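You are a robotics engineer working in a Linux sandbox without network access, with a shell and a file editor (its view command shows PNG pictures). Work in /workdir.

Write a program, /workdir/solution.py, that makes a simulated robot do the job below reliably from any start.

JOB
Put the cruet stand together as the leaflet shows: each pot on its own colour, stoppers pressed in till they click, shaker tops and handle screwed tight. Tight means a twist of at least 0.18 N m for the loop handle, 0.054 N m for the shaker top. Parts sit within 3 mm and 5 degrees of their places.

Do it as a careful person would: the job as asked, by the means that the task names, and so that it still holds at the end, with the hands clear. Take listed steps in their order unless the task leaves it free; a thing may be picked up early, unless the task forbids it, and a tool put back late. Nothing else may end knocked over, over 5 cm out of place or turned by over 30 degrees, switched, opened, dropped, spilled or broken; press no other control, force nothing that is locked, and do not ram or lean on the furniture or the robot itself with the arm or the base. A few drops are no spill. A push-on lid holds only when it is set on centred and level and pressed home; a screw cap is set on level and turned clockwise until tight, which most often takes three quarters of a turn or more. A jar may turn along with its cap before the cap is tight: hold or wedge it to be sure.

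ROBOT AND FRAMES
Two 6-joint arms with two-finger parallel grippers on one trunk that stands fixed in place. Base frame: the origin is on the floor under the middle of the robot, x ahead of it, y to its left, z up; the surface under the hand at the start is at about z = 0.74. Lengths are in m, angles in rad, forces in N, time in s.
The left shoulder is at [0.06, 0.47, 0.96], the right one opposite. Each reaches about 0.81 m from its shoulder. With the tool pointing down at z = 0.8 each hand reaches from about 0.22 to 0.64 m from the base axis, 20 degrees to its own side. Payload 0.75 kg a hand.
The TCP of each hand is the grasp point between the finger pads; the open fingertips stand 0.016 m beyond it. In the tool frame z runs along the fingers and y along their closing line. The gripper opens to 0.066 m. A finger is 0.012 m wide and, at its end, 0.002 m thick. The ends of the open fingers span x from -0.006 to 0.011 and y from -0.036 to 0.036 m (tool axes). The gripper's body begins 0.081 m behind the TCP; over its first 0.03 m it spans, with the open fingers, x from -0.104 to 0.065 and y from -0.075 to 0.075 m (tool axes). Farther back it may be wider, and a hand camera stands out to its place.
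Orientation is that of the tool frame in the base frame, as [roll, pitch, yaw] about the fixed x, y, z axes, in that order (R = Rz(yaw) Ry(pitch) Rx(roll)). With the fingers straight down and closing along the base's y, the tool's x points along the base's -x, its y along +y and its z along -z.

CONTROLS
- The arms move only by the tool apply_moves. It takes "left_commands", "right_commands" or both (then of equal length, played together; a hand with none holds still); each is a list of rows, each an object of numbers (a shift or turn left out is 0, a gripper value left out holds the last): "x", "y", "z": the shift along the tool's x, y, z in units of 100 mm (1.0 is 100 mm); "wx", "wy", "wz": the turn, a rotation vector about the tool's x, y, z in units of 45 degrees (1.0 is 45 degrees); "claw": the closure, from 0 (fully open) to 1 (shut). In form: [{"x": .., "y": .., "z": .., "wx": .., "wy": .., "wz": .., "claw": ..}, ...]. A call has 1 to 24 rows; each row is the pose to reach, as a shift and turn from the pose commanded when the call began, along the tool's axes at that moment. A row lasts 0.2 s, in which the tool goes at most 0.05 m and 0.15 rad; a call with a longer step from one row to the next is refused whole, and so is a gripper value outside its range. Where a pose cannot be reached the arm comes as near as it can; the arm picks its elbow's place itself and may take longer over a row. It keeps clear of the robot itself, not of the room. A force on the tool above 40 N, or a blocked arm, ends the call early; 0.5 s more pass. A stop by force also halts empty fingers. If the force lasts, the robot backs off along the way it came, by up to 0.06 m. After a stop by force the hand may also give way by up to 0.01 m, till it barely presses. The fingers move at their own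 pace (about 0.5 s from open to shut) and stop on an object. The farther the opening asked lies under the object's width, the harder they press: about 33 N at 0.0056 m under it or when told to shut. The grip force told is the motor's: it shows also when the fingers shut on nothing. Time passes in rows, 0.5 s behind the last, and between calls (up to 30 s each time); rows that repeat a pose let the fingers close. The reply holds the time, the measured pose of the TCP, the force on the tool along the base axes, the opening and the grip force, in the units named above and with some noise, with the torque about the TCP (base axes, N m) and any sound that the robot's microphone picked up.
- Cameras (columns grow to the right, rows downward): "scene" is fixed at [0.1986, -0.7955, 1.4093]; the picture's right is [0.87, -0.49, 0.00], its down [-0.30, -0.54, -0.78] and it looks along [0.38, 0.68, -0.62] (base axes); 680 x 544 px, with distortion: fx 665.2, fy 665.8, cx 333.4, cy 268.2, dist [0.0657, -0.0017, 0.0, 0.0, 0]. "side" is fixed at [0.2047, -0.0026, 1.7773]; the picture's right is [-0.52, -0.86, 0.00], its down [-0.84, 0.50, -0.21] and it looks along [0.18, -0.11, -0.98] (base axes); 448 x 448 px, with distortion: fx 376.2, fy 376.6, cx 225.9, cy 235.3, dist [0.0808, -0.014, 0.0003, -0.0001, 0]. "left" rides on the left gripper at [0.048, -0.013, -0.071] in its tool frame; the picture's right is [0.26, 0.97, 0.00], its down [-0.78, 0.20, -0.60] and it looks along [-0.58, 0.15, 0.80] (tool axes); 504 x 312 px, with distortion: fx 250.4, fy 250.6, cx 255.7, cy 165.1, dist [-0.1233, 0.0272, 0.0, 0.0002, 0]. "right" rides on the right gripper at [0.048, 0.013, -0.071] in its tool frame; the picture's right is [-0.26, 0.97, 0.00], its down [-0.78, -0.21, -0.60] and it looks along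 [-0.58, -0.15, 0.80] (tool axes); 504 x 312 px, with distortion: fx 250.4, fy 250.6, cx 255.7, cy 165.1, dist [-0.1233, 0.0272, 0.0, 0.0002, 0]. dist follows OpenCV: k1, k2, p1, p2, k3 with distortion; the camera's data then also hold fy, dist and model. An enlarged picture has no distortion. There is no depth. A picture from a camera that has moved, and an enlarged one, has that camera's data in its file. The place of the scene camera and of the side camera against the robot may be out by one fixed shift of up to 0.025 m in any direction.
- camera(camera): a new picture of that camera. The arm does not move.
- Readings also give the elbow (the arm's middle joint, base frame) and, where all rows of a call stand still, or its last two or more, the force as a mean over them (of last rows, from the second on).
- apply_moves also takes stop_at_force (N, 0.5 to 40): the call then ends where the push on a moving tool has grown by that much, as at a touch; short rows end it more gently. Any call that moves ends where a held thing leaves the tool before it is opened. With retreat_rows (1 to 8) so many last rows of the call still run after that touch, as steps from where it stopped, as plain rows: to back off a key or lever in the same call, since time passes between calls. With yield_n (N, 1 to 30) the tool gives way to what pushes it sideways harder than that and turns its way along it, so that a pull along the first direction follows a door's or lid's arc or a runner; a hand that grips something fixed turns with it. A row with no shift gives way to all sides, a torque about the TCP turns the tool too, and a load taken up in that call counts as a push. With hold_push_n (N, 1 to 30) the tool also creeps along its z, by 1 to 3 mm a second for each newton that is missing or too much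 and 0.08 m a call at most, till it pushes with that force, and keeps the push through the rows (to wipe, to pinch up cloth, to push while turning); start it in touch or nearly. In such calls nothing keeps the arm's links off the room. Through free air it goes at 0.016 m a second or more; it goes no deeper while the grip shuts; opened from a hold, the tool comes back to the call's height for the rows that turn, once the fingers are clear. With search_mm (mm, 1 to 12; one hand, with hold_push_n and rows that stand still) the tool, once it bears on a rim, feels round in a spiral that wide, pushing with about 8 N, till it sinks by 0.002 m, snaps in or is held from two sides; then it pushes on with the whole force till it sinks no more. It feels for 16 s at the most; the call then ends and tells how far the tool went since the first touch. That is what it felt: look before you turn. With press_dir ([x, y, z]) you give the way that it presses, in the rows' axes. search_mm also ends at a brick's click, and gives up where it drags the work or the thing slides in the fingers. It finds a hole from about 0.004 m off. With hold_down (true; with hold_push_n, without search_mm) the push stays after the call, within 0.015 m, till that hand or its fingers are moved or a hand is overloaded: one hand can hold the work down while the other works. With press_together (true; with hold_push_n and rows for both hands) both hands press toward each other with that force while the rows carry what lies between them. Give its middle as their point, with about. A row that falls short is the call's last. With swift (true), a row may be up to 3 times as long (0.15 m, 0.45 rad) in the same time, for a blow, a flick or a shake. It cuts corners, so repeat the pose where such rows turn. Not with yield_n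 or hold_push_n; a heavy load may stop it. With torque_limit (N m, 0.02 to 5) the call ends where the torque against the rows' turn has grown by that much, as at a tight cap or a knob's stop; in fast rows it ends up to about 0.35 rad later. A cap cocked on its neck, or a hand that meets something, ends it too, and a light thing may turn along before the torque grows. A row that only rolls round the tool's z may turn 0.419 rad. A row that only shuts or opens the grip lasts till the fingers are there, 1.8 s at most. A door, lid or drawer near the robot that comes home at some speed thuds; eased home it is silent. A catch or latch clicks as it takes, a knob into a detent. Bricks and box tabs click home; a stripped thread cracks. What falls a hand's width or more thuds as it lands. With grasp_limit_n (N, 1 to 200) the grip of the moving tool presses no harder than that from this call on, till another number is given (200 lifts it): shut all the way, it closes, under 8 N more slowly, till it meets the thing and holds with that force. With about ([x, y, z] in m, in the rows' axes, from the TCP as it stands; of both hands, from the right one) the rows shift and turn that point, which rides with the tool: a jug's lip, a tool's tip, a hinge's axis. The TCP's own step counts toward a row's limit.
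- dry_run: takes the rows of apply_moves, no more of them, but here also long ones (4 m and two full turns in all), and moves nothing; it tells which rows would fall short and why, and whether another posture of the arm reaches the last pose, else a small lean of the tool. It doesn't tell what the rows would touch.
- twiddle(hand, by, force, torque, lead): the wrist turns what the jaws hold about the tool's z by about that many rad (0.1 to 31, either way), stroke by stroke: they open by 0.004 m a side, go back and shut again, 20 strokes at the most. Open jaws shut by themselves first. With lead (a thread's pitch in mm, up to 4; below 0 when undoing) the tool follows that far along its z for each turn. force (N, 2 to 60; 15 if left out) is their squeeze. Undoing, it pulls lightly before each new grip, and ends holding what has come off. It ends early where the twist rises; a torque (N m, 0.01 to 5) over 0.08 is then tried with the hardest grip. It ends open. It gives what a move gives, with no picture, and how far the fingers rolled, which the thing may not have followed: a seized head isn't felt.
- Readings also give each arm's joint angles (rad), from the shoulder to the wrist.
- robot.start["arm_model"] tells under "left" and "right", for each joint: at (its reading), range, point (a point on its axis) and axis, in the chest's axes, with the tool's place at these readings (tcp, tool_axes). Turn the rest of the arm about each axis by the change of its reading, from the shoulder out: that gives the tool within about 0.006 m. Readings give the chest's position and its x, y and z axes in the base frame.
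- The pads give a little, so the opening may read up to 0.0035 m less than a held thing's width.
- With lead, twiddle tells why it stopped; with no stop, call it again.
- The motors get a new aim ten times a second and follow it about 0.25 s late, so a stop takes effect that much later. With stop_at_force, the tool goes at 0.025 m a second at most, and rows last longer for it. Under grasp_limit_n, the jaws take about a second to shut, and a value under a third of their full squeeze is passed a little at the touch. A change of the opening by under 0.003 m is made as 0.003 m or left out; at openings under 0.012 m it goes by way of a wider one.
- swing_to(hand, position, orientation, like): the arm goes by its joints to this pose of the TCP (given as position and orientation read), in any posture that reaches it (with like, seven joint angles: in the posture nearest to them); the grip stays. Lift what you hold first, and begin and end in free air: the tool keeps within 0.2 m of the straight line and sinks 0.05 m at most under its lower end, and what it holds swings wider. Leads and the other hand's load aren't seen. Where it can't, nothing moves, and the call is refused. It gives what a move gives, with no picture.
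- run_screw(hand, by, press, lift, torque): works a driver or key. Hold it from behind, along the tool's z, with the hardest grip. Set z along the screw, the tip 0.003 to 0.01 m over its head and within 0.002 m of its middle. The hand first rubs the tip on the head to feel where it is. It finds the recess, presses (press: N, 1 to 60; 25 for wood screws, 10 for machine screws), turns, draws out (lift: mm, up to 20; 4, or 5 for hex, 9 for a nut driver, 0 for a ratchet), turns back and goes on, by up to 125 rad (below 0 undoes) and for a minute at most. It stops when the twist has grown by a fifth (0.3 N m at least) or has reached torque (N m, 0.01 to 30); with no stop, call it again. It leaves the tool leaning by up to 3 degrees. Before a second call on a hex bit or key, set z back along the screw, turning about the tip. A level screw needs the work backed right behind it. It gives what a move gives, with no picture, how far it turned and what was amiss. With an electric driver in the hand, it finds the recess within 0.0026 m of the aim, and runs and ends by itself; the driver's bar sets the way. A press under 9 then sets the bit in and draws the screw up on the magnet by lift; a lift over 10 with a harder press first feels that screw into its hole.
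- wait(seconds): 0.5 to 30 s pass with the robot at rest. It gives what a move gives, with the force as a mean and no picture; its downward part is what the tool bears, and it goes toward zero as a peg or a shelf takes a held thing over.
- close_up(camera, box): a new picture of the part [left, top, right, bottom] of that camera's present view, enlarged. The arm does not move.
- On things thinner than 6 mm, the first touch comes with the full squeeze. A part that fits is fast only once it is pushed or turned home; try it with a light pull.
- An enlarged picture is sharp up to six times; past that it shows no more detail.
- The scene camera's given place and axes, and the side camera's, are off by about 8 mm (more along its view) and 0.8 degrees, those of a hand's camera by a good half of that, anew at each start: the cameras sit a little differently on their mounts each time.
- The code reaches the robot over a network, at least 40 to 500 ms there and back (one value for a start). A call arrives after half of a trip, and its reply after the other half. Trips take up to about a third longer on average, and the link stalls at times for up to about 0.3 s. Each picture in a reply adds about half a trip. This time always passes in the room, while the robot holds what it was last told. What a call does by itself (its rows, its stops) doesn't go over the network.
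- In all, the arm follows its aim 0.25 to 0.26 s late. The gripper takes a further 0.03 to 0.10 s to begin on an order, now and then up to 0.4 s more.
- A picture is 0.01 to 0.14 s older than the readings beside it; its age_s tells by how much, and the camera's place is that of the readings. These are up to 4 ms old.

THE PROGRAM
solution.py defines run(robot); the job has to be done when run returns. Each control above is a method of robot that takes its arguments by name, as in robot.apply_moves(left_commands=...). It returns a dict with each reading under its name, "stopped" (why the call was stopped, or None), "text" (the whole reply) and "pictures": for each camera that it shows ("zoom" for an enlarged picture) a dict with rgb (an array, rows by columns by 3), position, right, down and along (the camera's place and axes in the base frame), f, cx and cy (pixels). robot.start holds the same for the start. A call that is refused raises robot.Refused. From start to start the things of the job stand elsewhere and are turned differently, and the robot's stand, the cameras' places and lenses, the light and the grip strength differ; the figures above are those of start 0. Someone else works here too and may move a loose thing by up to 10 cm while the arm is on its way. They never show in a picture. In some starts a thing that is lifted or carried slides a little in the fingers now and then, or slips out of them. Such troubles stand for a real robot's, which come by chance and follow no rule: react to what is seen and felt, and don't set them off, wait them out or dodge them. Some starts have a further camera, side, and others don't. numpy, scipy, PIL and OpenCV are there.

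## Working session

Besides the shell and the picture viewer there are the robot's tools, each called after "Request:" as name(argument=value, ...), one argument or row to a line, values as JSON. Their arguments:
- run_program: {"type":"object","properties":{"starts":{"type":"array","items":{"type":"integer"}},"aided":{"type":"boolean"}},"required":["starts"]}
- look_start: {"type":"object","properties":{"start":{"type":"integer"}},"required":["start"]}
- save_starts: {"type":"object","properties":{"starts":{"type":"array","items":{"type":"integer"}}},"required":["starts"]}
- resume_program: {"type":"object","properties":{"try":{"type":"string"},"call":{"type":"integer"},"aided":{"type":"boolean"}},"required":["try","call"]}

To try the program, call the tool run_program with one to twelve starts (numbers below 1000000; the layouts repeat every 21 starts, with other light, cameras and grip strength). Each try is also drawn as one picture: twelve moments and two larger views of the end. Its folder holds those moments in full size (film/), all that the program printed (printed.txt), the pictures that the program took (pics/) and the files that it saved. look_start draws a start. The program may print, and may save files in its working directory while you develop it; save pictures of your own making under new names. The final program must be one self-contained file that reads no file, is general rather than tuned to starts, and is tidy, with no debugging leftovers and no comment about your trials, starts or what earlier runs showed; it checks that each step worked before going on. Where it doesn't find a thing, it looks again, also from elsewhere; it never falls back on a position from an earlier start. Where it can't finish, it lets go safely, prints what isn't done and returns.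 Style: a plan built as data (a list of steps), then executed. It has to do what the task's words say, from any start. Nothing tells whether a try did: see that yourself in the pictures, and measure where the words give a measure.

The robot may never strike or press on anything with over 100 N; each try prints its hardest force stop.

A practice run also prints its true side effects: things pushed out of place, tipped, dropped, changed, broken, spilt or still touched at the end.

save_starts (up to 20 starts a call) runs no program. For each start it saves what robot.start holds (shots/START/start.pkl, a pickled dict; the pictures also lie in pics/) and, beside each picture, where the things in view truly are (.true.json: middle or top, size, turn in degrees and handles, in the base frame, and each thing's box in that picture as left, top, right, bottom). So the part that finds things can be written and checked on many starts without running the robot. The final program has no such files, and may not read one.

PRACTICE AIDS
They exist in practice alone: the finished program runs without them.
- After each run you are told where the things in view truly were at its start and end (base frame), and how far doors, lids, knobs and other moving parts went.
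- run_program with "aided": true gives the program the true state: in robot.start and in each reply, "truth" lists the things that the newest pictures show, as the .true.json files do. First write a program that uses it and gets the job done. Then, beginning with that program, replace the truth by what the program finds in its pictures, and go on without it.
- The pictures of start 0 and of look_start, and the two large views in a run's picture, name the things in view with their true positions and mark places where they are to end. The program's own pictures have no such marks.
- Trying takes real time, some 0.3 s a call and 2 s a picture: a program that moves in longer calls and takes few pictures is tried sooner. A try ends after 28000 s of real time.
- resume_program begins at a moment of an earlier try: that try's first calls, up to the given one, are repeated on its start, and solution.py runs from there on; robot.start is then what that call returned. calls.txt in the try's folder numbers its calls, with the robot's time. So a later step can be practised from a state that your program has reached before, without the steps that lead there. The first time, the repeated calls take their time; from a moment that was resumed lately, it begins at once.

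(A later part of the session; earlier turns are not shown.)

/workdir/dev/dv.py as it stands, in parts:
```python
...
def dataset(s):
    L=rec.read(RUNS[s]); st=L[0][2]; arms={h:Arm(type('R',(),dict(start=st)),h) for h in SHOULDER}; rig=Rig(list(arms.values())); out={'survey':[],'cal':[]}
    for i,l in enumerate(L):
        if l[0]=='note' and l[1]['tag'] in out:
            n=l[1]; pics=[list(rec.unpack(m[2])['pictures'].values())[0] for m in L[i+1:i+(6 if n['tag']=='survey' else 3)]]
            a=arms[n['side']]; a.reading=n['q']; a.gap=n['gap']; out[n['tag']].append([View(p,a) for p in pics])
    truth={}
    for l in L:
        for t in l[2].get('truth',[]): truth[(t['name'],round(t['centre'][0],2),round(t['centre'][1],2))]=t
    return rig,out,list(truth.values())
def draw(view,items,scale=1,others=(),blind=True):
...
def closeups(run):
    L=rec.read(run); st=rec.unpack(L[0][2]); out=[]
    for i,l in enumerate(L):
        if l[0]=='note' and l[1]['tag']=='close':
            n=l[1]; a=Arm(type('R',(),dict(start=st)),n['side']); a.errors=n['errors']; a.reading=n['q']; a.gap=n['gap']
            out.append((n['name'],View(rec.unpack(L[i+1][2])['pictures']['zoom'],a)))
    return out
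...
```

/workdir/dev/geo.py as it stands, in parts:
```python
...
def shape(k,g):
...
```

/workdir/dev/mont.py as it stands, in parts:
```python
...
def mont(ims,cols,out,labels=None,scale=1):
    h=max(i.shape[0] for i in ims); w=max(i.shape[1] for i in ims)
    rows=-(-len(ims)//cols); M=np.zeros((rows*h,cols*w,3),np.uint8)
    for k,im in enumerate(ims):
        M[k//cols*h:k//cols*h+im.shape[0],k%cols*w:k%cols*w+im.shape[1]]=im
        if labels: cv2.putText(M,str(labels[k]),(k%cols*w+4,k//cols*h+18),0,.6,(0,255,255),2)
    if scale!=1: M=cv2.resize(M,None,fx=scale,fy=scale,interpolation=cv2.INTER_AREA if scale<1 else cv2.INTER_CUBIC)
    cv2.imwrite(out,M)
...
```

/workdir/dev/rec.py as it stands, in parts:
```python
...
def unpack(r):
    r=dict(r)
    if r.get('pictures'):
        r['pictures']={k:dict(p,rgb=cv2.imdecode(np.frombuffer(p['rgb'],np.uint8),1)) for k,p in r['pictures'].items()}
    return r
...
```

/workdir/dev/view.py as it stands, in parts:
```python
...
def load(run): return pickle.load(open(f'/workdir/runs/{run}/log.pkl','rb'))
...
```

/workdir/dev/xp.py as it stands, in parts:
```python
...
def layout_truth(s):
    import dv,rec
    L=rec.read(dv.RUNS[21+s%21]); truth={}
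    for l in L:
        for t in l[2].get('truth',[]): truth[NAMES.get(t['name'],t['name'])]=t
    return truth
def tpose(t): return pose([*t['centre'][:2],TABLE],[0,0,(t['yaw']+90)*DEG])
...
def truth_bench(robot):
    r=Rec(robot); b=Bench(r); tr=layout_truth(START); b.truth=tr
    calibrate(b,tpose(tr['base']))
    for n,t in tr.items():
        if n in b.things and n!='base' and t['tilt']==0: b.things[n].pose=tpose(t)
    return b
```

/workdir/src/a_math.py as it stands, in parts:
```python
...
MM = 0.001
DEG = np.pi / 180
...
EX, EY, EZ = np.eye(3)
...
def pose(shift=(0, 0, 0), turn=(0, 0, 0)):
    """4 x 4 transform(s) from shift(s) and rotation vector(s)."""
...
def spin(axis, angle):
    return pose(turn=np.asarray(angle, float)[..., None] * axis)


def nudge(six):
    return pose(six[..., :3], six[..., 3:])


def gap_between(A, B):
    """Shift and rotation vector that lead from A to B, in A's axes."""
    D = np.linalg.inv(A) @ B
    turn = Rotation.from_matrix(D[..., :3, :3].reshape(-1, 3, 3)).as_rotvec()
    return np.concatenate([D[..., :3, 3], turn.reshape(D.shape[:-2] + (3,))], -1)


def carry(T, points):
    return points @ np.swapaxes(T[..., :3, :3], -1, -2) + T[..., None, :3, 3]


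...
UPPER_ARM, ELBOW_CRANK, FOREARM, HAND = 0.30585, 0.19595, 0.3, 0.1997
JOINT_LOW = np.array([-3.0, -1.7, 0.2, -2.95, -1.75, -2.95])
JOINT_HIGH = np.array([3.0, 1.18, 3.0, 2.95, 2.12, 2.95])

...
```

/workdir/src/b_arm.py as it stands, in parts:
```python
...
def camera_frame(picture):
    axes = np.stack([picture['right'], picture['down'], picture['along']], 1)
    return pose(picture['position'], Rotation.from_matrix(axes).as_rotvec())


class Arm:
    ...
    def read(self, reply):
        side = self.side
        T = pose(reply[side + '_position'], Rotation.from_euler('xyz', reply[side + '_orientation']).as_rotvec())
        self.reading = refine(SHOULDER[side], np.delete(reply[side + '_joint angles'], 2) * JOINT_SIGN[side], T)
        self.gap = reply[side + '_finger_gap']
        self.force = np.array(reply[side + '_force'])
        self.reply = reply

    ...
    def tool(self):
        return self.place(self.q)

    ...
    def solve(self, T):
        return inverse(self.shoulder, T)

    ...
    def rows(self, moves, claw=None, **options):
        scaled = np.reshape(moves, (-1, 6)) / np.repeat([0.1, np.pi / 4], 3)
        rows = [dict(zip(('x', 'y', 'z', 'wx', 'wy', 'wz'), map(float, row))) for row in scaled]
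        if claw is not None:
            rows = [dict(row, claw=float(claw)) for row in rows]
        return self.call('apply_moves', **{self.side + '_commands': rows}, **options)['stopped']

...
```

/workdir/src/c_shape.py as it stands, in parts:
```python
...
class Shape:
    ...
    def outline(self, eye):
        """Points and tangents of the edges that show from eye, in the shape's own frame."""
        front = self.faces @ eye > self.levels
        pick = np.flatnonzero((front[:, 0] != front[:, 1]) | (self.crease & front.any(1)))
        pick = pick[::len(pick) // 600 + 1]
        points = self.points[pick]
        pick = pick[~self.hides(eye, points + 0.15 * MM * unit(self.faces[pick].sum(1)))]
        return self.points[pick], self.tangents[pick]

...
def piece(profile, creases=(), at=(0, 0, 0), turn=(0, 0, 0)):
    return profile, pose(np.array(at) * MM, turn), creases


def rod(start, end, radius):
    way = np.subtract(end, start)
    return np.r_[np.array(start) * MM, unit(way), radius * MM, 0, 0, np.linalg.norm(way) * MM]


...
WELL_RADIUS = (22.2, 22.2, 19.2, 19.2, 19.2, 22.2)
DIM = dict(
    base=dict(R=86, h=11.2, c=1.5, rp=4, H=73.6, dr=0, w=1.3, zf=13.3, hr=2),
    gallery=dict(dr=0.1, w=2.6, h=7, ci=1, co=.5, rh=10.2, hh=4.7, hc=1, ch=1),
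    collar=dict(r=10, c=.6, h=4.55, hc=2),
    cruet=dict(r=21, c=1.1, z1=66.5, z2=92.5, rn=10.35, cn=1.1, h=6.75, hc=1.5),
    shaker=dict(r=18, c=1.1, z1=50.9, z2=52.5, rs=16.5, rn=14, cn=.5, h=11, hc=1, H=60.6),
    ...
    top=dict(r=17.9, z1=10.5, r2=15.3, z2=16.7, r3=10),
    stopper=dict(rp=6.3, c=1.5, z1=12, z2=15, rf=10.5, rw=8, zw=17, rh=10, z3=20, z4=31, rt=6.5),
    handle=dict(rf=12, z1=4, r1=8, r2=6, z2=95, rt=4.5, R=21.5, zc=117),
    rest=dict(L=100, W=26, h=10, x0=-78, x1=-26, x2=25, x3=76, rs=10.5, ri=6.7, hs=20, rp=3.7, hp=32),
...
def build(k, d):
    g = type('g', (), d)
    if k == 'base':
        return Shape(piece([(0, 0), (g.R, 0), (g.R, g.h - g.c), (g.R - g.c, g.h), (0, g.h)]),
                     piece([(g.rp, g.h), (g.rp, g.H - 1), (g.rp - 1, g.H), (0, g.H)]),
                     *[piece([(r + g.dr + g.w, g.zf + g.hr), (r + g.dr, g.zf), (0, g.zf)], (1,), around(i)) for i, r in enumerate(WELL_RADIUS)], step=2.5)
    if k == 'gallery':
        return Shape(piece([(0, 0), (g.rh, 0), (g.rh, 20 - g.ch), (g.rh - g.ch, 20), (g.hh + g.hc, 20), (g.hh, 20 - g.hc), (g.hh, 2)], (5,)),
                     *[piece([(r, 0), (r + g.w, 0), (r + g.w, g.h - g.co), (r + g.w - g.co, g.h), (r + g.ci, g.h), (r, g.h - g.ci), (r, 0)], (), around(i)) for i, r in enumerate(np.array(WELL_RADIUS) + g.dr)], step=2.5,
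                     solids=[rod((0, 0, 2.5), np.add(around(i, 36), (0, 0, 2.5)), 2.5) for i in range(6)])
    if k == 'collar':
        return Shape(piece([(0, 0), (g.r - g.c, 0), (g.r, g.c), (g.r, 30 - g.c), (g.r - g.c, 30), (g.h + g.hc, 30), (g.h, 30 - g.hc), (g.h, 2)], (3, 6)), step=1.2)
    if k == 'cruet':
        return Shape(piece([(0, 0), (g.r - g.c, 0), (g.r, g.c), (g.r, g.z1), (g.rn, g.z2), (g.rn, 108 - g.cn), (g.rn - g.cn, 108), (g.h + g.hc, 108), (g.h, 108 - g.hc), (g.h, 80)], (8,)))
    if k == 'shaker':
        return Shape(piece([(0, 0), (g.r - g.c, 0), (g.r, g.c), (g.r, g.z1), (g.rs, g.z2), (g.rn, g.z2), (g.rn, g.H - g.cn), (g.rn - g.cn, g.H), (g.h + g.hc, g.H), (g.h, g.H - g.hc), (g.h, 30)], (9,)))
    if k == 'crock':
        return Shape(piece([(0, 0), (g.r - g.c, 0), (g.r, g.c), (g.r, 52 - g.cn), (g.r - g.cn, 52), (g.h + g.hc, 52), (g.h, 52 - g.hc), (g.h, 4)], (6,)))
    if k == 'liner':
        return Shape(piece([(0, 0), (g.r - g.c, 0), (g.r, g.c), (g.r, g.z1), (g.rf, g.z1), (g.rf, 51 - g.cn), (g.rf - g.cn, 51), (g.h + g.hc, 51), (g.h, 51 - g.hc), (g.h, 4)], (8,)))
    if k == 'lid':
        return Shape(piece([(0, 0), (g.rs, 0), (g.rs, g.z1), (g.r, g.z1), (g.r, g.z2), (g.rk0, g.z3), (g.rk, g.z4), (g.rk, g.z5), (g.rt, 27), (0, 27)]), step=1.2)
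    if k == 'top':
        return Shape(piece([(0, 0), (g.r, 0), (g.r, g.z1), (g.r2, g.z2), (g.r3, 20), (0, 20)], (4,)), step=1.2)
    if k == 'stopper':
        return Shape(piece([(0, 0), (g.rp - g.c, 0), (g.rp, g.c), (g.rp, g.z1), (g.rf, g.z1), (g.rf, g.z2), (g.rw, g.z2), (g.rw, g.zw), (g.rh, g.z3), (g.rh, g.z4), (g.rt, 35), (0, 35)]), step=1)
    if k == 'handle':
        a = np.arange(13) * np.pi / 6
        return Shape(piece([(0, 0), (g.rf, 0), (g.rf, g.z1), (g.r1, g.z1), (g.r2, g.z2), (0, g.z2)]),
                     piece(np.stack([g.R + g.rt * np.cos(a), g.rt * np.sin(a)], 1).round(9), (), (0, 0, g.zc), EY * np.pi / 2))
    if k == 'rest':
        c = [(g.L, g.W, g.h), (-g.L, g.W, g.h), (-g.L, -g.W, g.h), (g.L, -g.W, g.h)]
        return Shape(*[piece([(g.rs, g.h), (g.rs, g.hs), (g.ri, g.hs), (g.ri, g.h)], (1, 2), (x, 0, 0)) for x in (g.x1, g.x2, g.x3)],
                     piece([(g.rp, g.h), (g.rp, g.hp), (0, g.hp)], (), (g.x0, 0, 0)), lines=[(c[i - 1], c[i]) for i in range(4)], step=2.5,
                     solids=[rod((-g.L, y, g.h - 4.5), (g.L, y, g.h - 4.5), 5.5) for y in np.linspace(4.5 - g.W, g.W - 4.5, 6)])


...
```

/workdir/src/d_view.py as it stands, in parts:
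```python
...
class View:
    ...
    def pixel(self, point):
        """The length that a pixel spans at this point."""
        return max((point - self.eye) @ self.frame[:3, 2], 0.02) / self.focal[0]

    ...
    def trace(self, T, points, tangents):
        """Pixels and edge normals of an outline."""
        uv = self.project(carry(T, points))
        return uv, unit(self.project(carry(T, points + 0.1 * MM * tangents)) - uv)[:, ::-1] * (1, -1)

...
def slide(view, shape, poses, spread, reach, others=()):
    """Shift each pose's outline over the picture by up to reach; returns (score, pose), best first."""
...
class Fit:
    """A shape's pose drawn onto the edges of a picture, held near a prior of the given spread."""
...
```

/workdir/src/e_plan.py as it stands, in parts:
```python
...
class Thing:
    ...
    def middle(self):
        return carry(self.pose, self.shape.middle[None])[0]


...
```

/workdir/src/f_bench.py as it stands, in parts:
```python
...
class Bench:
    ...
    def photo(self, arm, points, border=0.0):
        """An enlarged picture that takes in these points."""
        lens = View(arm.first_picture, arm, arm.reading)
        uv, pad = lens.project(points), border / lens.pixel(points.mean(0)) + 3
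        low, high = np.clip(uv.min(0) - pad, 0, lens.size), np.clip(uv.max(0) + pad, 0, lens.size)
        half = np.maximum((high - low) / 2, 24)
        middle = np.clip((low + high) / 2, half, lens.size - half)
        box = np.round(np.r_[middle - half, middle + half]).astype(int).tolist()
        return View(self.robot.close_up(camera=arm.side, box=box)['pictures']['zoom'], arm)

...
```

View /workdir/tmp/m.png

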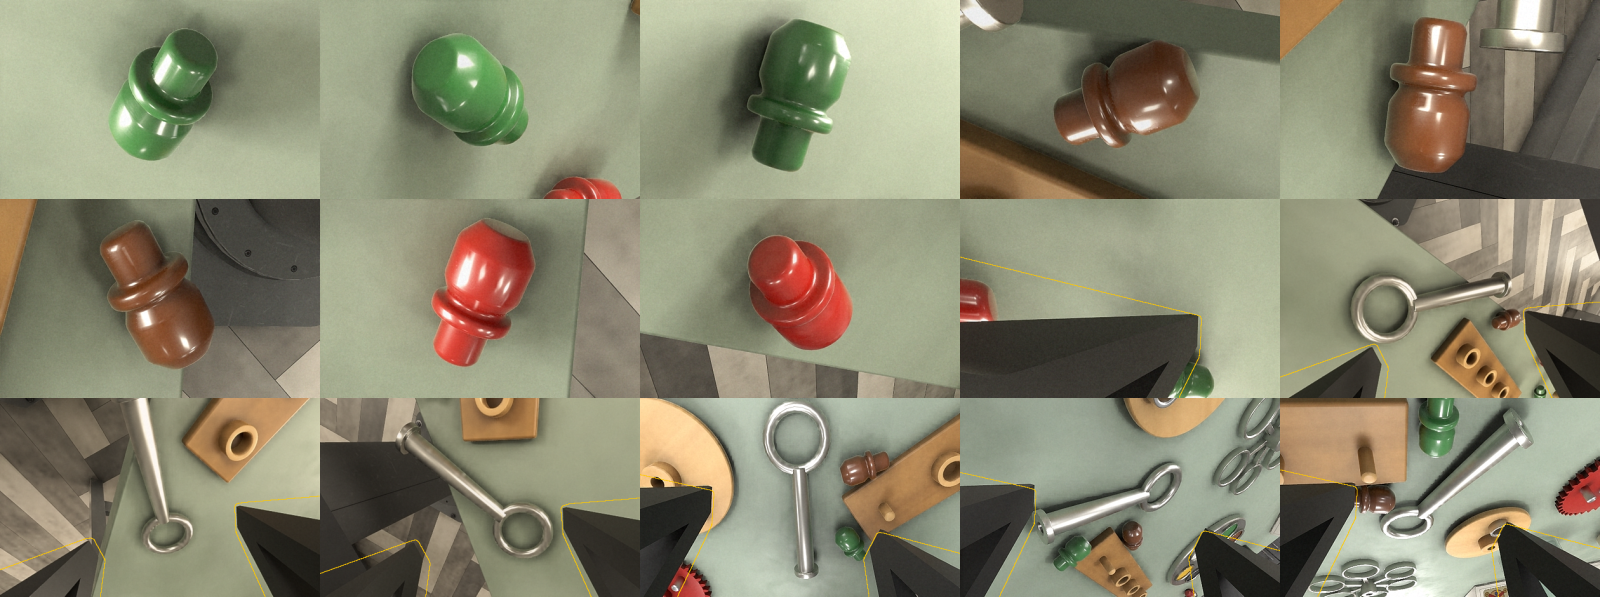

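```bash
cd /workdir; cat > dev/t0.py <<'E'
from dv import *
L=rec.read('011_start42'); st=rec.unpack(L[0][2]); R=type('R',(),dict(start=st)); A={h:Arm(R,h) for h in SHOULDER}
for i,l in enumerate(L):
    if l[0]=='apply_moves':
        h='left' if 'left_commands' in l[1] else 'right'; a=A[h]; T0=a.tool; a.read(l[2]); row=l[1][h+'_commands'][-1]
        want=T0@nudge(np.array([row[k] for k in ('x','y','z','wx','wy','wz')])*np.repeat([.1,np.pi/4],3)); e=gap_between(want,a.tool)
        extra=[x for x in l[2]['text'].split('\n') if ':' not in x[:22]]
        if np.linalg.norm(e[:3])>.012 or np.linalg.norm(e[3:])>.05 or extra: print(i,h,len(l[1][h+'_commands']),a.q,e[:3]*1e3,e[3:]/DEG,extra[:2])
    elif l[0]=='close_up':
        p=l[2]['pictures']['zoom']; a=A[l[1]['camera']]; e=gap_between(a.tool@a.told_mount,camera_frame(p))
        if np.linalg.norm(e[:3])>.0004: print(i,'pic',e[:3]*1e3,e[3:]/DEG,a.q)
print(L[5][2]['text'])
E
python3 dev/t0.py | cut -c1-260 | head -50
```

```text
1 left 2 [-0.99  0.77  0.51  0.    1.88 -0.99] [ 0.74  0.59 -2.3 ] [ 0.35 -0.23  0.12] ["left joints allow a turn about the tool's z of: [4.014, -1.92]"]
2 left 18 [ 0.25 -0.36  1.86  0.01  1.64 -0.01] [-0.26 -1.31  4.73] [0.92 0.84 0.05] ["left joints allow a turn about the tool's z of: [2.967, -2.967]"]
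3 right 1 [ 0.22 -0.03  1.58  0.    1.62  0.22] [-0.03  0.5  -0.04] [-0.23  0.02 -0.01] ["right joints allow a turn about the tool's z of: [2.793, -3.142]"]
4 right 5 [-0.26 -0.35  1.87 -0.01  1.63  0.01] [-4.68  2.05  1.1 ] [-0.45 -0.08  0.03] ["right joints allow a turn about the tool's z of: [2.967, -2.967]"]
5 left 24 [-0.83  0.41  1.19  0.62  0.64 -2.44] [-4.11  6.55  0.44] [-0.75 -0.98  0.77] ["left joints allow a turn about the tool's z of: [5.411, -0.524]"]
6 left 9 [-0.98  0.79  1.1   0.73  0.49 -2.79] [ 3.17 -9.15 -2.33] [ 1.14  0.45 -0.07] ["left joints allow a turn about the tool's z of: [5.76, -0.175]"]
7 pic [ 0.34  0.2  -0.11] [ 0.01  0.01 -0.05] [-0.98  0.79  1.1   0.73  0.49 -2.79]
8 left 24 [-0.55  0.74  1.18 -0.8   0.56 -2.52] [0.58 4.59 2.97] [-0.51 -0.25  0.5 ] ["left joints allow a turn about the tool's z of: [5.585, -0.524]"]
9 pic [ 0.06  0.52 -0.01] [-0.02 -0.03 -0.03] [-0.55  0.74  1.18 -0.8   0.56 -2.52]
10 left 24 [-0.78  0.63  0.78 -0.12  1.01 -0.9 ] [-2.86  6.96  3.01] [-1.07  0.09 -0.88] ["left joints allow a turn about the tool's z of: [3.84, -2.094]"]
11 left 15 [-0.9   0.95  0.57  0.21  1.22 -0.07] [-4.33  0.81  1.  ] [-0.19 -0.66  0.24] ["left joints allow a turn about the tool's z of: [3.142, -2.967]"]
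13 left 20 [-0.36  1.02  0.71 -0.89  1.36  0.2 ] [-1.66 -3.39 -2.13] [-0.15 -0.24  0.15] ["left joints allow a turn about the tool's z of: [2.793, -3.142]"]
15 left 24 [-0.93  0.51  1.24  0.88  0.83  0.61] [ -4.23 -14.44   8.22] [ 1.41  0.11 -0.18] ["left joints allow a turn about the tool's z of: [2.443, -3.665]"]
16 left 10 [-1.05  0.7   1.35  1.25  0.72  0.72] [13.54  7.97 -5.59] [-1.06  0.71 -0.  ] ["left joints allow a turn about the tool's z of: [2.269, -3.665]"]
17 pic [-0.13  0.64  0.07] [ 0.04  0.02 -0.04] [-1.05  0.7   1.35  1.25  0.72  0.72]
18 left 24 [-0.96  0.67  1.1   0.63  0.62  2.97] [ 3.4   4.85 -5.19] [-0.48  0.53  0.25] ["left joints allow a turn about the tool's z of: [0.0, -5.934]"]
19 left 1 [-0.96  0.67  1.1   0.63  0.62  2.97] [-0.46  0.65  0.27] [-0.04 -0.01  0.05] ["left joints allow a turn about the tool's z of: [0.0, -5.934]"]
20 pic [ 0.21  0.39 -0.11] [ 0.01 -0.01  0.01] [-0.96  0.67  1.1   0.63  0.62  2.97]
21 left 24 [-0.33  0.01  1.5   0.34  1.2   1.37] [-3.15 -0.4   8.51] [ 0.79 -0.12  0.72] ["left joints allow a turn about the tool's z of: [1.571, -4.363]"]
22 left 15 [ 0.2  -0.34  1.85  0.08  1.68  0.03] [ 3.01 -1.55  0.95] [ 1.28 -0.31 -0.29] ["left joints allow a turn about the tool's z of: [2.967, -2.967]"]
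23 right 24 [ 0.61  0.67  0.87 -0.04  1.07  2.93] [-6.28 -1.34 -1.81] [-0.47 -0.87 -0.6 ] ["right joints allow a turn about the tool's z of: [0.0, -5.934]"]
24 right 1 [ 0.61  0.67  0.87 -0.04  1.07  2.93] [0.48 0.09 0.08] [-0.01  0.14  0.02] ["right joints allow a turn about the tool's z of: [0.0, -5.934]"]
25 pic [ 1.93 -0.75 -0.56] [ 0.03 -0.    0.02] [ 0.61  0.67  0.87 -0.04  1.07  2.93]
26 right 18 [0.17 0.48 1.72 1.36 0.72 1.91] [ 1.84 -4.19  2.37] [ 0.46  0.34 -0.34] ["right joints allow a turn about the tool's z of: [1.047, -4.887]"]
27 pic [ 1.36 -1.02 -0.86] [-0.07 -0.   -0.01] [0.17 0.48 1.72 1.36 0.72 1.91]
28 right 24 [0.73 0.51 1.12 0.07 1.29 0.95] [-1.61 -5.22  5.12] [0.86 0.32 1.11] ["right joints allow a turn about the tool's z of: [2.094, -4.014]"]
29 right 18 [ 1.09  0.94  0.75 -0.76  1.64  0.32] [-1.77 -2.16 -0.59] [ 0.1  -0.72  0.33] ["right joints allow a turn about the tool's z of: [2.618, -3.316]"]
30 pic [-0.35 -1.11  0.  ] [-0.01  0.01 -0.05] [ 1.09  0.94  0.75 -0.76  1.64  0.32]
31 right 18 [ 0.58  0.19  1.97 -0.17  0.45 -0.52] [-4.88  2.08 -0.62] [-0.23 -0.07 -0.39] ["right joints allow a turn about the tool's z of: [3.491, -2.443]"]
32 pic [-0.29 -1.03 -0.48] [-0.02  0.02 -0.01] [ 0.58  0.19  1.97 -0.17  0.45 -0.52]
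33 right 20 [ 0.05  0.67  1.33  0.93  1.36 -0.69] [ 2.83 -1.68 -0.18] [-0.24  0.2   0.51] ["right joints allow a turn about the tool's z of: [3.665, -2.269]"]
34 pic [ 0.61 -0.04 -0.77] [0.03 0.02 0.02] [ 0.05  0.67  1.33  0.93  1.36 -0.69]
35 right 24 [ 0.6   0.34  1.46 -0.3   1.01 -1.9 ] [0.19 2.36 9.58] [-0.92 -0.19  0.43] ["right joints allow a turn about the tool's z of: [4.887, -1.047]"]
36 right 20 [ 0.98  0.53  1.57 -1.17  0.74 -2.76] [ 1.18 12.09 -8.53] [-1.26  0.85  0.26] ["right joints allow a turn about the tool's z of: [5.76, -0.175]"]
37 pic [ 1.78 -0.65  0.34] [ 0.01 -0.01 -0.  ] [ 0.98  0.53  1.57 -1.17  0.74 -2.76]
38 right 24 [ 0.38 -0.02  1.7  -0.6   1.22 -1.37] [-10.89  -2.49   5.01] [-0.35 -0.26 -1.59] ["right joints allow a turn about the tool's z of: [4.363, -1.571]"]
39 right 18 [-0.23 -0.32  1.84 -0.02  1.69  0.01] [ 1.12 -2.92 -0.17] [-0.82 -0.33 -0.08] ["right joints allow a turn about the tool's z of: [2.967, -2.967]"]
40 left 17 [-0.69  0.62  1.26  0.07  1.09  0.08] [6.29 7.17 4.26] [-0.81  1.3  -0.46] ["left joints allow a turn about the tool's z of: [2.967, -3.142]"]
43 left 24 [-0.19  0.88  1.16 -1.03  1.19 -1.93] [1.93 3.77 4.95] [-0.37 -0.07  0.6 ] ["left joints allow a turn about the tool's z of: [4.887, -1.047]"]
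44 left 1 [-0.19  0.88  1.16 -1.03  1.19 -1.94] [ 0.39  0.09 -0.03] [-0.07  0.12 -0.14] ["left joints allow a turn about the tool's z of: [4.887, -1.047]"]
46 pic [-0.06  0.44 -0.05] [ 0.01 -0.04  0.02] [-0.19  0.88  1.16 -1.03  1.19 -1.94]
47 left 17 [-0.96  1.02  0.73  0.61  1.31 -2.37] [-2.48 -6.92 -1.11] [ 0.41  0.31 -0.47] ["left joints allow a turn about the tool's z of: [5.411, -0.698]"]
49 pic [ 0.26 -0.04  0.34] [-0.06  0.04 -0.  ] [-0.96  1.02  0.73  0.61  1.31 -2.37]
50 left 10 [-0.97  0.39  1.99  0.62  0.88 -2.36] [-0.68  2.46  7.7 ] [-0.94 -0.68 -0.41] ["left joints allow a turn about the tool's z of: [5.411, -0.698]"]
53 left 19 [-0.14  0.45  2.08 -0.91  0.97 -2.27] [-0.26  9.59 -1.99] [-0.57 -0.1   1.25] ["left joints allow a turn about the tool's z of: [5.236, -0.698]"]
56 left 24 [-0.73  0.29  2.44  0.83  0.98 -1.58] [ 0.31 -0.72  4.3 ] [-0.26  1.1  -0.86] ["left joints allow a turn about the tool's z of: [4.538, -1.396]"]
57 left 18 [-1.14  0.28  2.71  1.99  0.93 -1.02] [26.88 -2.81  7.85] [  2.44   7.18 -11.29] ["left hand out of reach, approached as far as the arm can: row 16 (row 16: the arm would meet the robot's body; short by 0.012 m and 0.105 rad)", "left joints allow a 
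59 pic [-0.3   0.5   0.06] [-0.07 -0.07  0.11] [-1.14  0.28  2.71  1.99  0.93 -1.02]
60 left 16 [-1.19  0.51  1.66  0.21  0.85 -1.05] [6.16 5.26 3.37] [-1.13  0.54  0.97] ["left joints allow a turn about the tool's z of: [4.014, -1.92]"]
63 left 20 [-0.63  0.71  1.63 -0.99  1.11 -2.03] [1.22 4.51 5.83] [-0.47  0.24  0.79] ["left joints allow a turn about the tool's z of: [5.061, -0.873]"]
```

```bash
cd /workdir
python3 - <<'E'
p='src/a_math.py'; s=open(p).read()
s=s.replace("JOINT_LOW = np.array([-3.0, -1.7, 0.2, -2.95, -1.75, -2.95])\nJOINT_HIGH = np.array([3.0, 1.18, 3.0, 2.95, 2.12, 2.95])","JOINT_LOW = np.array([-2.0, -1.6, 0.2, -2.8, -1.7, -2.82])\nJOINT_HIGH = np.array([2.0, 1.17, 2.55, 2.8, 2.05, 2.82])")
open(p,'w').write(s)
E
cat > dev/dim.py <<'E'
from dv import *; import xp,pickle,c_shape,json
from scipy.spatial import cKDTree
KINDS={n:k for n,k,c in xp.KIT}
def lying(shape,centre,yaw,tilt):
    T=spin(EZ,yaw)@spin(EY,tilt)@spin(EZ,0); return pose(centre-carry(T,shape.middle[None])[0])@T
def collect():
    out=[]
    for s in (42,45,54):
        tr=xp.layout_truth(s); up=[(SHAPES[KINDS[n]],xp.tpose(t),n) for n,t in tr.items() if n in KINDS and t['tilt']==0]
        for n,v in closeups(f'011_start{s}'):
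            k=KINDS[n]; sh=SHAPES[k]; t=tr[n]; oth=[(a,b) for a,b,m in up if m!=n]
            if t['tilt']==0: Ts=[xp.tpose(t)]; sp=np.array([.003,.003,.0005,.004,.004,.03 if k in('base','gallery') else .001])
            else: Ts=[lying(sh,np.array(t['centre']),y,t['tilt']*DEG) for y in np.arange(72)*5*DEG]; sp=np.array([.0006,.003,.003,.1,.02,.05 if k=='handle' else .001])
            c=slide(v,sh,Ts,sp*[1,1,1,.01,.01,.01],.005,oth)
            if not c: continue
            f=Fit(v,sh,c[0][1],sp,oth,reach=2.5*MM)
            out.append(dict(kind=k,name=n,view=v,pose=f.pose,prior=c[0][1],spread=sp,oth=oth,support=f.support,share=f.share,s=s))
    return out
if __name__=='__main__':
    D=collect(); 
    for d in D: d['view'].arm.robot=None
    pickle.dump(D,open('tmp/dim.pkl','wb'))
    for k in DIM: print(k,np.array([d['support'] for d in D if d['kind']==k]))
    S=[]
    for k in DIM:
        L=sorted([d for d in D if d['kind']==k and d['share']>.7],key=lambda d:-d['support'])
        S+=L[1:2]
    mont([draw(d['view'],[(SHAPES[d['kind']],d['pose'])],1,blind=False) for d in S],3,'tmp/m.png')
E
python3 dev/dim.py
```

```text
base [0.71 0.71 0.7  0.72 0.74 0.72 0.7  0.67 0.7 ]
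gallery [0.59 0.56 0.19 0.52 0.45 0.57 0.52 0.42 0.45]
collar [0.64 0.65 0.72 0.72 0.68 0.64 0.66 0.56 0.64]
cruet [0.65 0.6  0.54 0.57 0.51 0.48 0.53 0.55 0.61]
shaker [0.6  0.56 0.79 0.6  0.59 0.6  0.59 0.69 0.75 0.59 0.52 0.53 0.61 0.62 0.56 0.66 0.54 0.53]
crock [0.95 0.9  0.86 0.87 0.85 0.82 0.79 0.93 0.87]
liner [0.79 0.73 0.73 0.8  0.76 0.77 0.76 0.71 0.73]
lid [0.9  0.83 0.7  0.83 0.85 0.82 0.72 0.79 0.73]
top [0.55 0.76 0.72 0.88 0.53 0.71 0.62 0.78 0.69]
stopper [0.68 0.78 0.57 0.63 0.67 0.61 0.71 0.83 0.   0.72 0.75 0.61 0.66 0.8  0.55 0.76 0.77 0.63 0.72 0.73 0.62 0.59 0.59 0.73 0.67 0.85 0.74]
handle [0.43 0.47 0.34 0.49 0.53 0.51 0.51 0.49 0.59]
rest []
```

View /workdir/tmp/m.png

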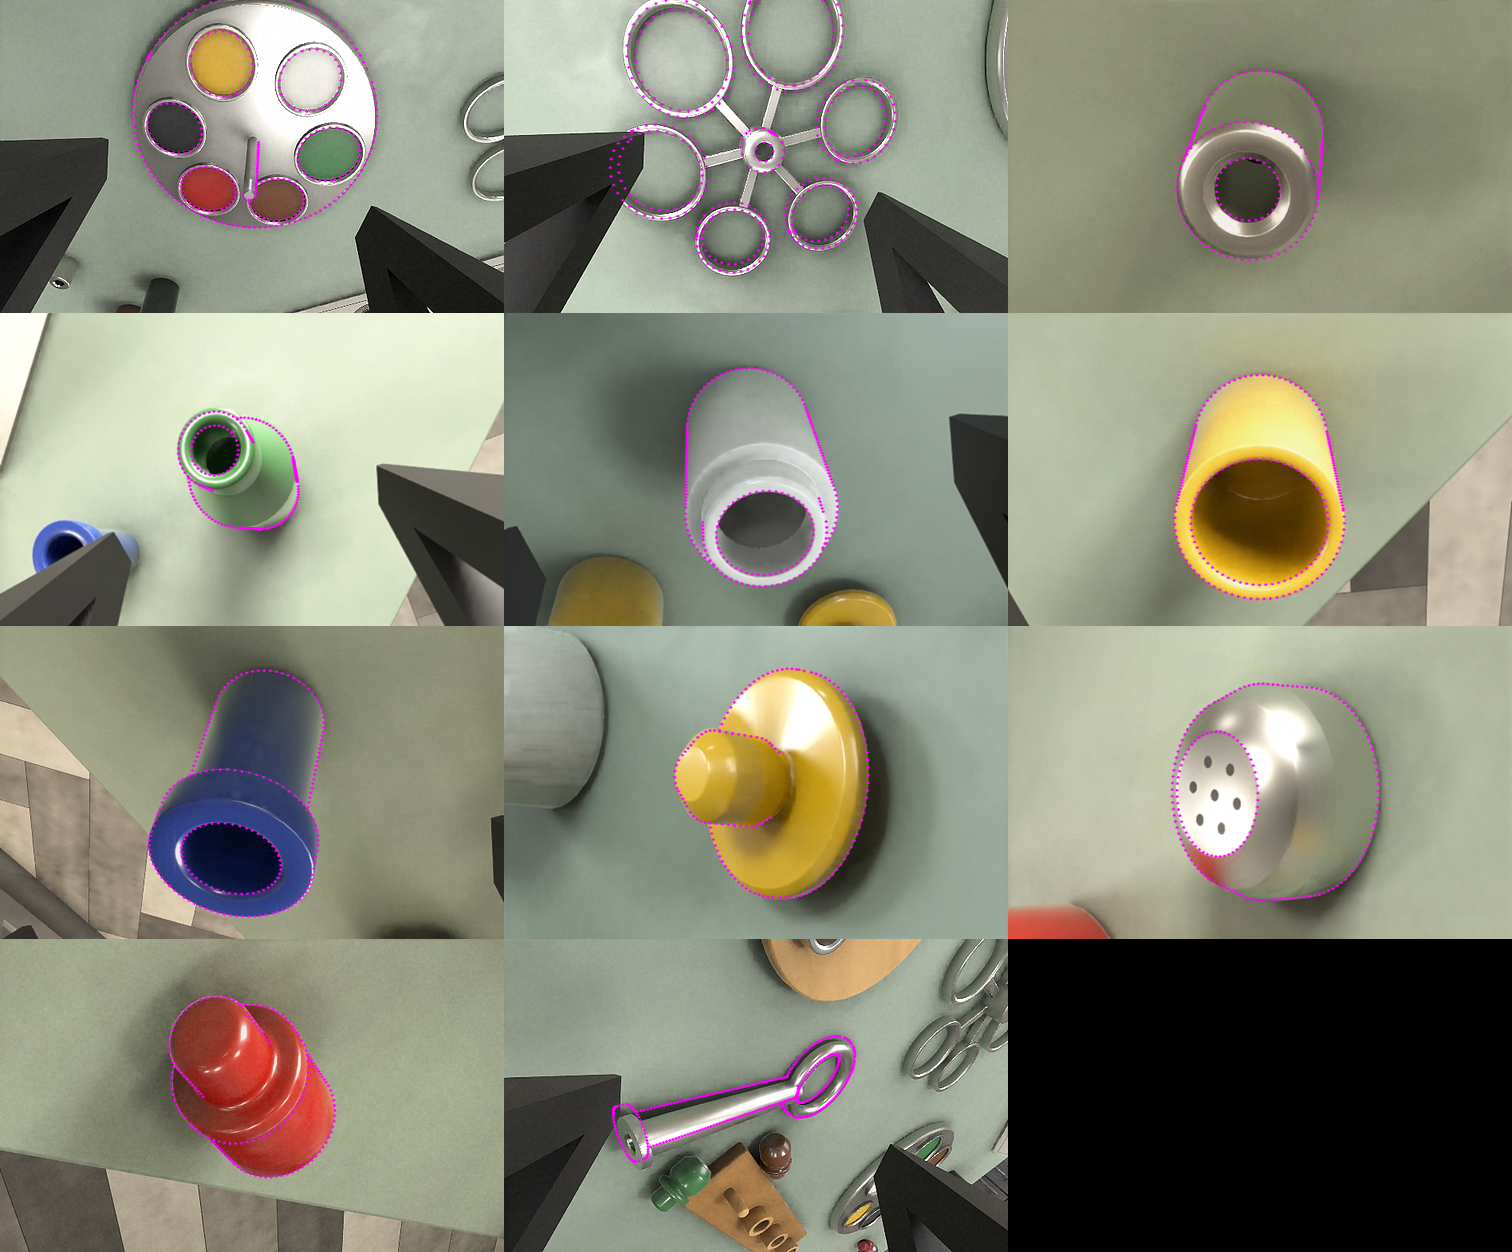

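```bash
cd /workdir; python3 - <<'E'
p='src/c_shape.py'; s=open(p).read()
s=s.replace("        pick = pick[::len(pick) // 600 + 1]\n","        pick = pick[np.arange(len(pick)) * 0.618034 % 1 * len(pick) < 600]\n")
s=s.replace("gallery=dict(dr=0.1, w=2.6, h=7, ci=1, co=.5, rh=10.2, hh=4.7, hc=1, ch=1),","gallery=dict(dr=0.1, w=2.6, h=7, ci=1, co=.5, rh=10.2, hh=4.7, hc=1, ch=1, sw=2.2, sh=5),")
s=s.replace("""                     solids=[rod((0, 0, 2.5)""","""                     lines=[carry(spin(EZ, i * np.pi / 3), np.array([(10, y, g.sh), (53 - r, y, g.sh)])) for i, r in enumerate(WELL_RADIUS) for y in (-g.sw, g.sw)],
                     solids=[rod((0, 0, 2.5)""")
s=s.replace("(g.rp, g.z1), (g.rf, g.z1), (g.rf, g.z2), (g.rw, g.z2), (g.rw, g.zw), (g.rh, g.z3)","(g.rp, g.z1), (g.rf - g.cf, g.z1), (g.rf, g.z1 + g.cf), (g.rf, g.z2 - g.cf), (g.rf - g.cf, g.z2), (g.rw, g.z2), (g.rh, g.z3)")
s=s.replace("rw=8, zw=17,","rw=8, cf=.7,")
s=s.replace("piece([(0, 0), (g.rf, 0), (g.rf, g.z1), (g.r1, g.z1), (g.r2, g.z2), (0, g.z2)])","piece([(0, 0), (g.rf - g.c, 0), (g.rf, g.c), (g.rf, g.z1 - g.c), (g.rf - g.c, g.z1), (g.r1, g.z1), (g.r2, g.z2), (0, g.z2)])")
s=s.replace("handle=dict(rf=12, z1=4, r1=8, r2=6,","handle=dict(rf=12, c=.7, z1=5, r1=8.5, r2=6,")
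open(p,'w').write(s)
E
cat > dev/dim2.py <<'E'
from dim import *
def refit(k,d,D,iters=5,fixed=(),sig=1.5):
    d=dict(d); d0=dict(d); names=[n for n in d if n not in fixed]; n=len(names)
    for it in range(iters):
        sh=build(k,d); alt=[build(k,dict(d,**{m:d[m]+.15})) for m in names]; A=np.eye(n)/sig**2; b=-A@np.array([d[m]-d0[m] for m in names]); sup=[]
        for x in D:
            v=x['view']; f=Fit(v,sh,x['pose'],x['spread'],x['oth'],prior=x['prior'],reach=(2 if it<2 else 1)*MM)
            if f.support<.3: continue
            x['pose']=f.pose; x['support']=f.support; sup.append(f.support); P,uv,nrm,res,w,J=f.detail; uv,nrm=v.trace(f.pose,P,np.zeros_like(P))[0],nrm; G=np.zeros((len(P),n))
            px=v.pixel(carry(f.pose,sh.middle[None])[0])/MM
            for j,a in enumerate(alt):
                P2,t2=v.outline(a,f.pose); u2,n2=v.trace(f.pose,P2,t2); dist,i=cKDTree(P2).query(P)
                G[:,j]=np.where(dist<1.3*MM,((u2[i]-uv)*nrm).sum(1)/.15,0); G[np.abs(G[:,j])*px>2.5,j]=0
            W=w/max(1,.2/px)**2/max(1,len(P)/60); JW=J.T*W; H=np.linalg.inv(JW@J+np.diag(x['spread']**-2.)); L=JW@G
            A+=G.T*W@G-L.T@H@L; b+=G.T*W@res-L.T@H@(JW@res-gap_between(x['prior'],f.pose)/x['spread']**2)
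        step=np.linalg.solve(A,b)
        for m,s in zip(names,step): d[m]=round(float(d[m]+np.clip(1.3*s,-1,1)),2)
        for m in d:
            if m in('c','ci','co','ch','hc','cn','cf'): d[m]=max(d[m],.2)
    print(k,'sup %.2f n %d'%(np.mean(sup),len(sup)),' '.join('%s %.2f(%+.1f~%.1f)'%(m,d[m],d[m]-d0[m],e) for m,e in zip(names,np.sqrt(np.diag(np.linalg.inv(A))))))
    return d
if __name__=='__main__':
    D=pickle.load(open('tmp/dim.pkl','rb')); out=json.load(open('dev/DIM.json')) if os.path.exists('dev/DIM.json') else {}
    for k in sys.argv[1:]:
        out[k]=refit(k,DIM[k],[x for x in D if x['kind']==k],7)
    json.dump(out,open('dev/DIM.json','w')); pickle.dump(D,open('tmp/dim.pkl','wb'))
E
sed -i 's/import xp,pickle,c_shape,json/import xp,pickle,c_shape,json,os/' dev/dim.py
export OMP_NUM_THREADS=1; python3 dev/dim.py >/dev/null; time python3 dev/dim2.py base gallery collar cruet shaker crock liner lid top stopper handle
```

```text
base sup 0.72 n 9 R 85.40(-0.6~0.2) h 12.29(+1.1~0.5) c 1.13(-0.4~0.6) rp 4.01(+0.0~0.1) H 74.35(+0.8~0.5) dr -0.04(-0.0~0.1) w 1.30(+0.0~1.5) zf 14.24(+0.9~0.3) hr 2.00(+0.0~1.5)
gallery sup 0.58 n 8 dr 0.25(+0.1~0.1) w 2.42(-0.2~0.1) h 7.56(+0.6~0.3) ci 0.84(-0.2~0.4) co 0.32(-0.2~0.3) rh 10.59(+0.4~0.3) hh 4.56(-0.1~0.3) hc 0.20(-0.8~0.6) ch 0.20(-0.8~0.6) sw 2.77(+0.6~0.1) sh 6.74(+1.7~0.2)
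collar sup 0.79 n 9 r 10.07(+0.1~0.0) c 0.89(+0.3~0.0) h 4.62(+0.1~0.0) hc 1.39(-0.6~0.1)
cruet sup 0.71 n 9 r 21.13(+0.1~0.1) c 0.20(-0.9~0.5) z1 69.04(+2.5~0.4) z2 91.58(-0.9~0.4) rn 11.03(+0.7~0.1) cn 0.80(-0.3~0.3) h 7.11(+0.4~0.1) hc 1.09(-0.4~0.3)
shaker sup 0.79 n 18 r 18.18(+0.2~0.1) c 1.25(+0.1~0.5) z1 51.65(+0.8~0.3) z2 52.59(+0.1~1.3) rs 16.59(+0.1~1.3) rn 14.34(+0.3~0.1) cn 0.97(+0.5~0.1) h 11.15(+0.2~0.0) hc 0.20(-0.8~0.1) H 61.03(+0.4~0.3)
crock sup 0.89 n 9 r 18.14(+0.1~0.0) c 1.28(-0.1~0.2) cn 0.35(-0.3~0.2) h 14.76(+0.2~0.0) hc 0.78(-0.4~0.1)
liner sup 0.78 n 9 r 14.06(+0.1~0.0) c 1.45(+0.3~0.3) z1 42.11(+0.6~0.2) rf 17.99(+0.2~0.1) cn 0.47(-0.2~0.2) h 11.02(+0.1~0.0) hc 1.19(-0.3~0.2)
lid sup 0.90 n 9 rs 10.00(+0.0~1.5) z1 6.41(+0.1~0.3) r 18.18(+0.2~0.0) z2 8.91(+0.4~0.3) z3 10.86(+0.1~0.9) rk0 5.39(-0.0~0.4) z4 14.34(+0.5~0.3) rk 7.09(+0.2~0.0) z5 23.41(+0.7~0.3) rt 3.60(+0.4~0.3)
top sup 0.71 n 9 r 18.10(+0.2~0.0) z1 10.22(-0.3~0.2) r2 15.57(+0.3~0.1) z2 16.37(-0.3~0.1) r3 10.04(+0.0~0.0)
stopper sup 0.79 n 26 rp 6.33(+0.0~0.0) c 1.58(+0.1~0.1) z1 11.13(-0.9~0.1) z2 14.83(-0.2~0.1) rf 10.38(-0.1~0.0) rw 7.12(-0.9~0.1) cf 0.69(-0.0~0.1) rh 9.98(-0.0~0.0) z3 20.12(+0.1~0.1) z4 30.07(-0.9~0.1) rt 6.11(-0.4~0.1)
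handle sup 0.49 n 9 rf 11.93(-0.1~0.2) c 0.20(-0.5~0.4) z1 4.71(-0.3~0.4) r1 8.26(-0.2~0.1) r2 5.59(-0.4~0.1) z2 95.03(+0.0~0.7) rt 4.27(-0.2~0.1) R 21.23(-0.3~0.1) zc 116.10(-0.9~0.4)
real	0m16.285s
user	0m16.090s
sys	0m0.180s
```

```bash
cd /workdir; export OMP_NUM_THREADS=1; python3 - <<'E'
import json
d=json.load(open('dev/DIM.json')); d['base'].update(h=12,zf=14,H=74,dr=0,rp=4); json.dump(d,open('dev/DIM.json','w'))
E
sed -i "s/a.errors=n\['errors'\];/a.errors=n['errors']+(run[:3]=='011')*.0007*np.eye(15)[8];/" dev/dv.py
python3 dev/dim.py >/dev/null; sed -i 's/if x\[.kind.\]==k\],7)/if x["kind"]==k],7,("h","zf","H") if k=="base" else ())/' dev/dim2.py;  python3 dev/dim2.py base gallery collar cruet shaker crock liner lid top stopper handle
cat > dev/t0.py <<'E'
from dim import *
D=pickle.load(open('tmp/dim.pkl','rb')); S=[]
for k,idx in (('handle',(0,3,6)),('gallery',(0,)),('stopper',(2,)),('base',(0,))):
    L=[d for d in D if d['kind']==k]; S+=[L[i] for i in idx]
mont([draw(d['view'],[(SHAPES[d['kind']],d['pose'])],1.5,blind=False) for d in S],2,'tmp/m.png')
E
python3 dev/t0.py
```

```text
base sup 0.71 n 9 R 85.45(+0.0~0.1) c 0.68(-0.4~0.3) rp 4.03(+0.0~0.1) dr 0.08(+0.1~0.1) w 1.30(+0.0~1.5) hr 2.00(+0.0~1.5)
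gallery sup 0.57 n 8 dr 0.38(+0.1~0.1) w 2.26(-0.2~0.1) h 7.66(+0.1~0.3) ci 0.58(-0.3~0.4) co 0.20(-0.1~0.4) rh 10.63(+0.0~0.3) hh 4.57(+0.0~0.3) hc 0.20(+0.0~0.7) ch 0.20(+0.0~0.6) sw 2.79(+0.0~0.1) sh 7.09(+0.3~0.3)
collar sup 0.78 n 9 r 10.13(+0.1~0.0) c 0.80(-0.1~0.0) h 4.64(+0.0~0.0) hc 1.30(-0.1~0.1)
cruet sup 0.72 n 9 r 21.29(+0.2~0.1) c 0.37(+0.2~0.5) z1 69.29(+0.2~0.4) z2 91.61(+0.0~0.4) rn 11.09(+0.1~0.1) cn 0.42(-0.4~0.3) h 7.15(+0.0~0.1) hc 0.66(-0.4~0.3)
shaker sup 0.79 n 18 r 18.20(+0.0~0.1) c 1.85(+0.6~0.5) z1 52.27(+0.6~0.3) z2 52.69(+0.1~1.3) rs 16.70(+0.1~1.3) rn 14.36(+0.0~0.1) cn 0.99(+0.0~0.1) h 11.16(+0.0~0.0) hc 0.20(+0.0~0.1) H 61.67(+0.6~0.3)
crock sup 0.89 n 9 r 18.24(+0.1~0.0) c 1.01(-0.3~0.2) cn 0.29(-0.1~0.2) h 14.84(+0.1~0.0) hc 0.73(-0.1~0.1)
liner sup 0.78 n 9 r 14.15(+0.1~0.0) c 1.26(-0.2~0.3) z1 42.10(-0.0~0.2) rf 18.09(+0.1~0.1) cn 0.40(-0.1~0.2) h 11.08(+0.1~0.0) hc 1.14(-0.1~0.2)
lid sup 0.90 n 9 rs 10.22(+0.2~0.4) z1 6.80(+0.4~0.3) r 18.21(+0.0~0.0) z2 9.31(+0.4~0.2) z3 10.98(+0.1~1.0) rk0 5.28(-0.1~0.5) z4 14.75(+0.4~0.2) rk 7.11(+0.0~0.0) z5 23.81(+0.4~0.2) rt 4.12(+0.5~0.3)
top sup 0.71 n 9 r 18.20(+0.1~0.0) z1 10.15(-0.1~0.2) r2 15.63(+0.1~0.1) z2 16.40(+0.0~0.1) r3 10.08(+0.0~0.0)
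stopper sup 0.79 n 26 rp 6.35(+0.0~0.0) c 1.45(-0.1~0.1) z1 11.08(-0.1~0.1) z2 14.82(-0.0~0.1) rf 10.44(+0.1~0.0) rw 7.09(-0.0~0.1) cf 0.71(+0.0~0.1) rh 10.02(+0.0~0.0) z3 20.10(-0.0~0.1) z4 30.09(+0.0~0.1) rt 6.20(+0.1~0.1)
handle sup 0.52 n 9 rf 11.86(-0.1~0.2) c 0.20(+0.0~0.5) z1 4.98(+0.3~0.4) r1 8.41(+0.2~0.1) r2 5.24(-0.3~0.1) z2 95.15(+0.1~0.6) rt 3.98(-0.3~0.1) R 21.21(-0.0~0.1) zc 115.10(-1.0~0.4)
```

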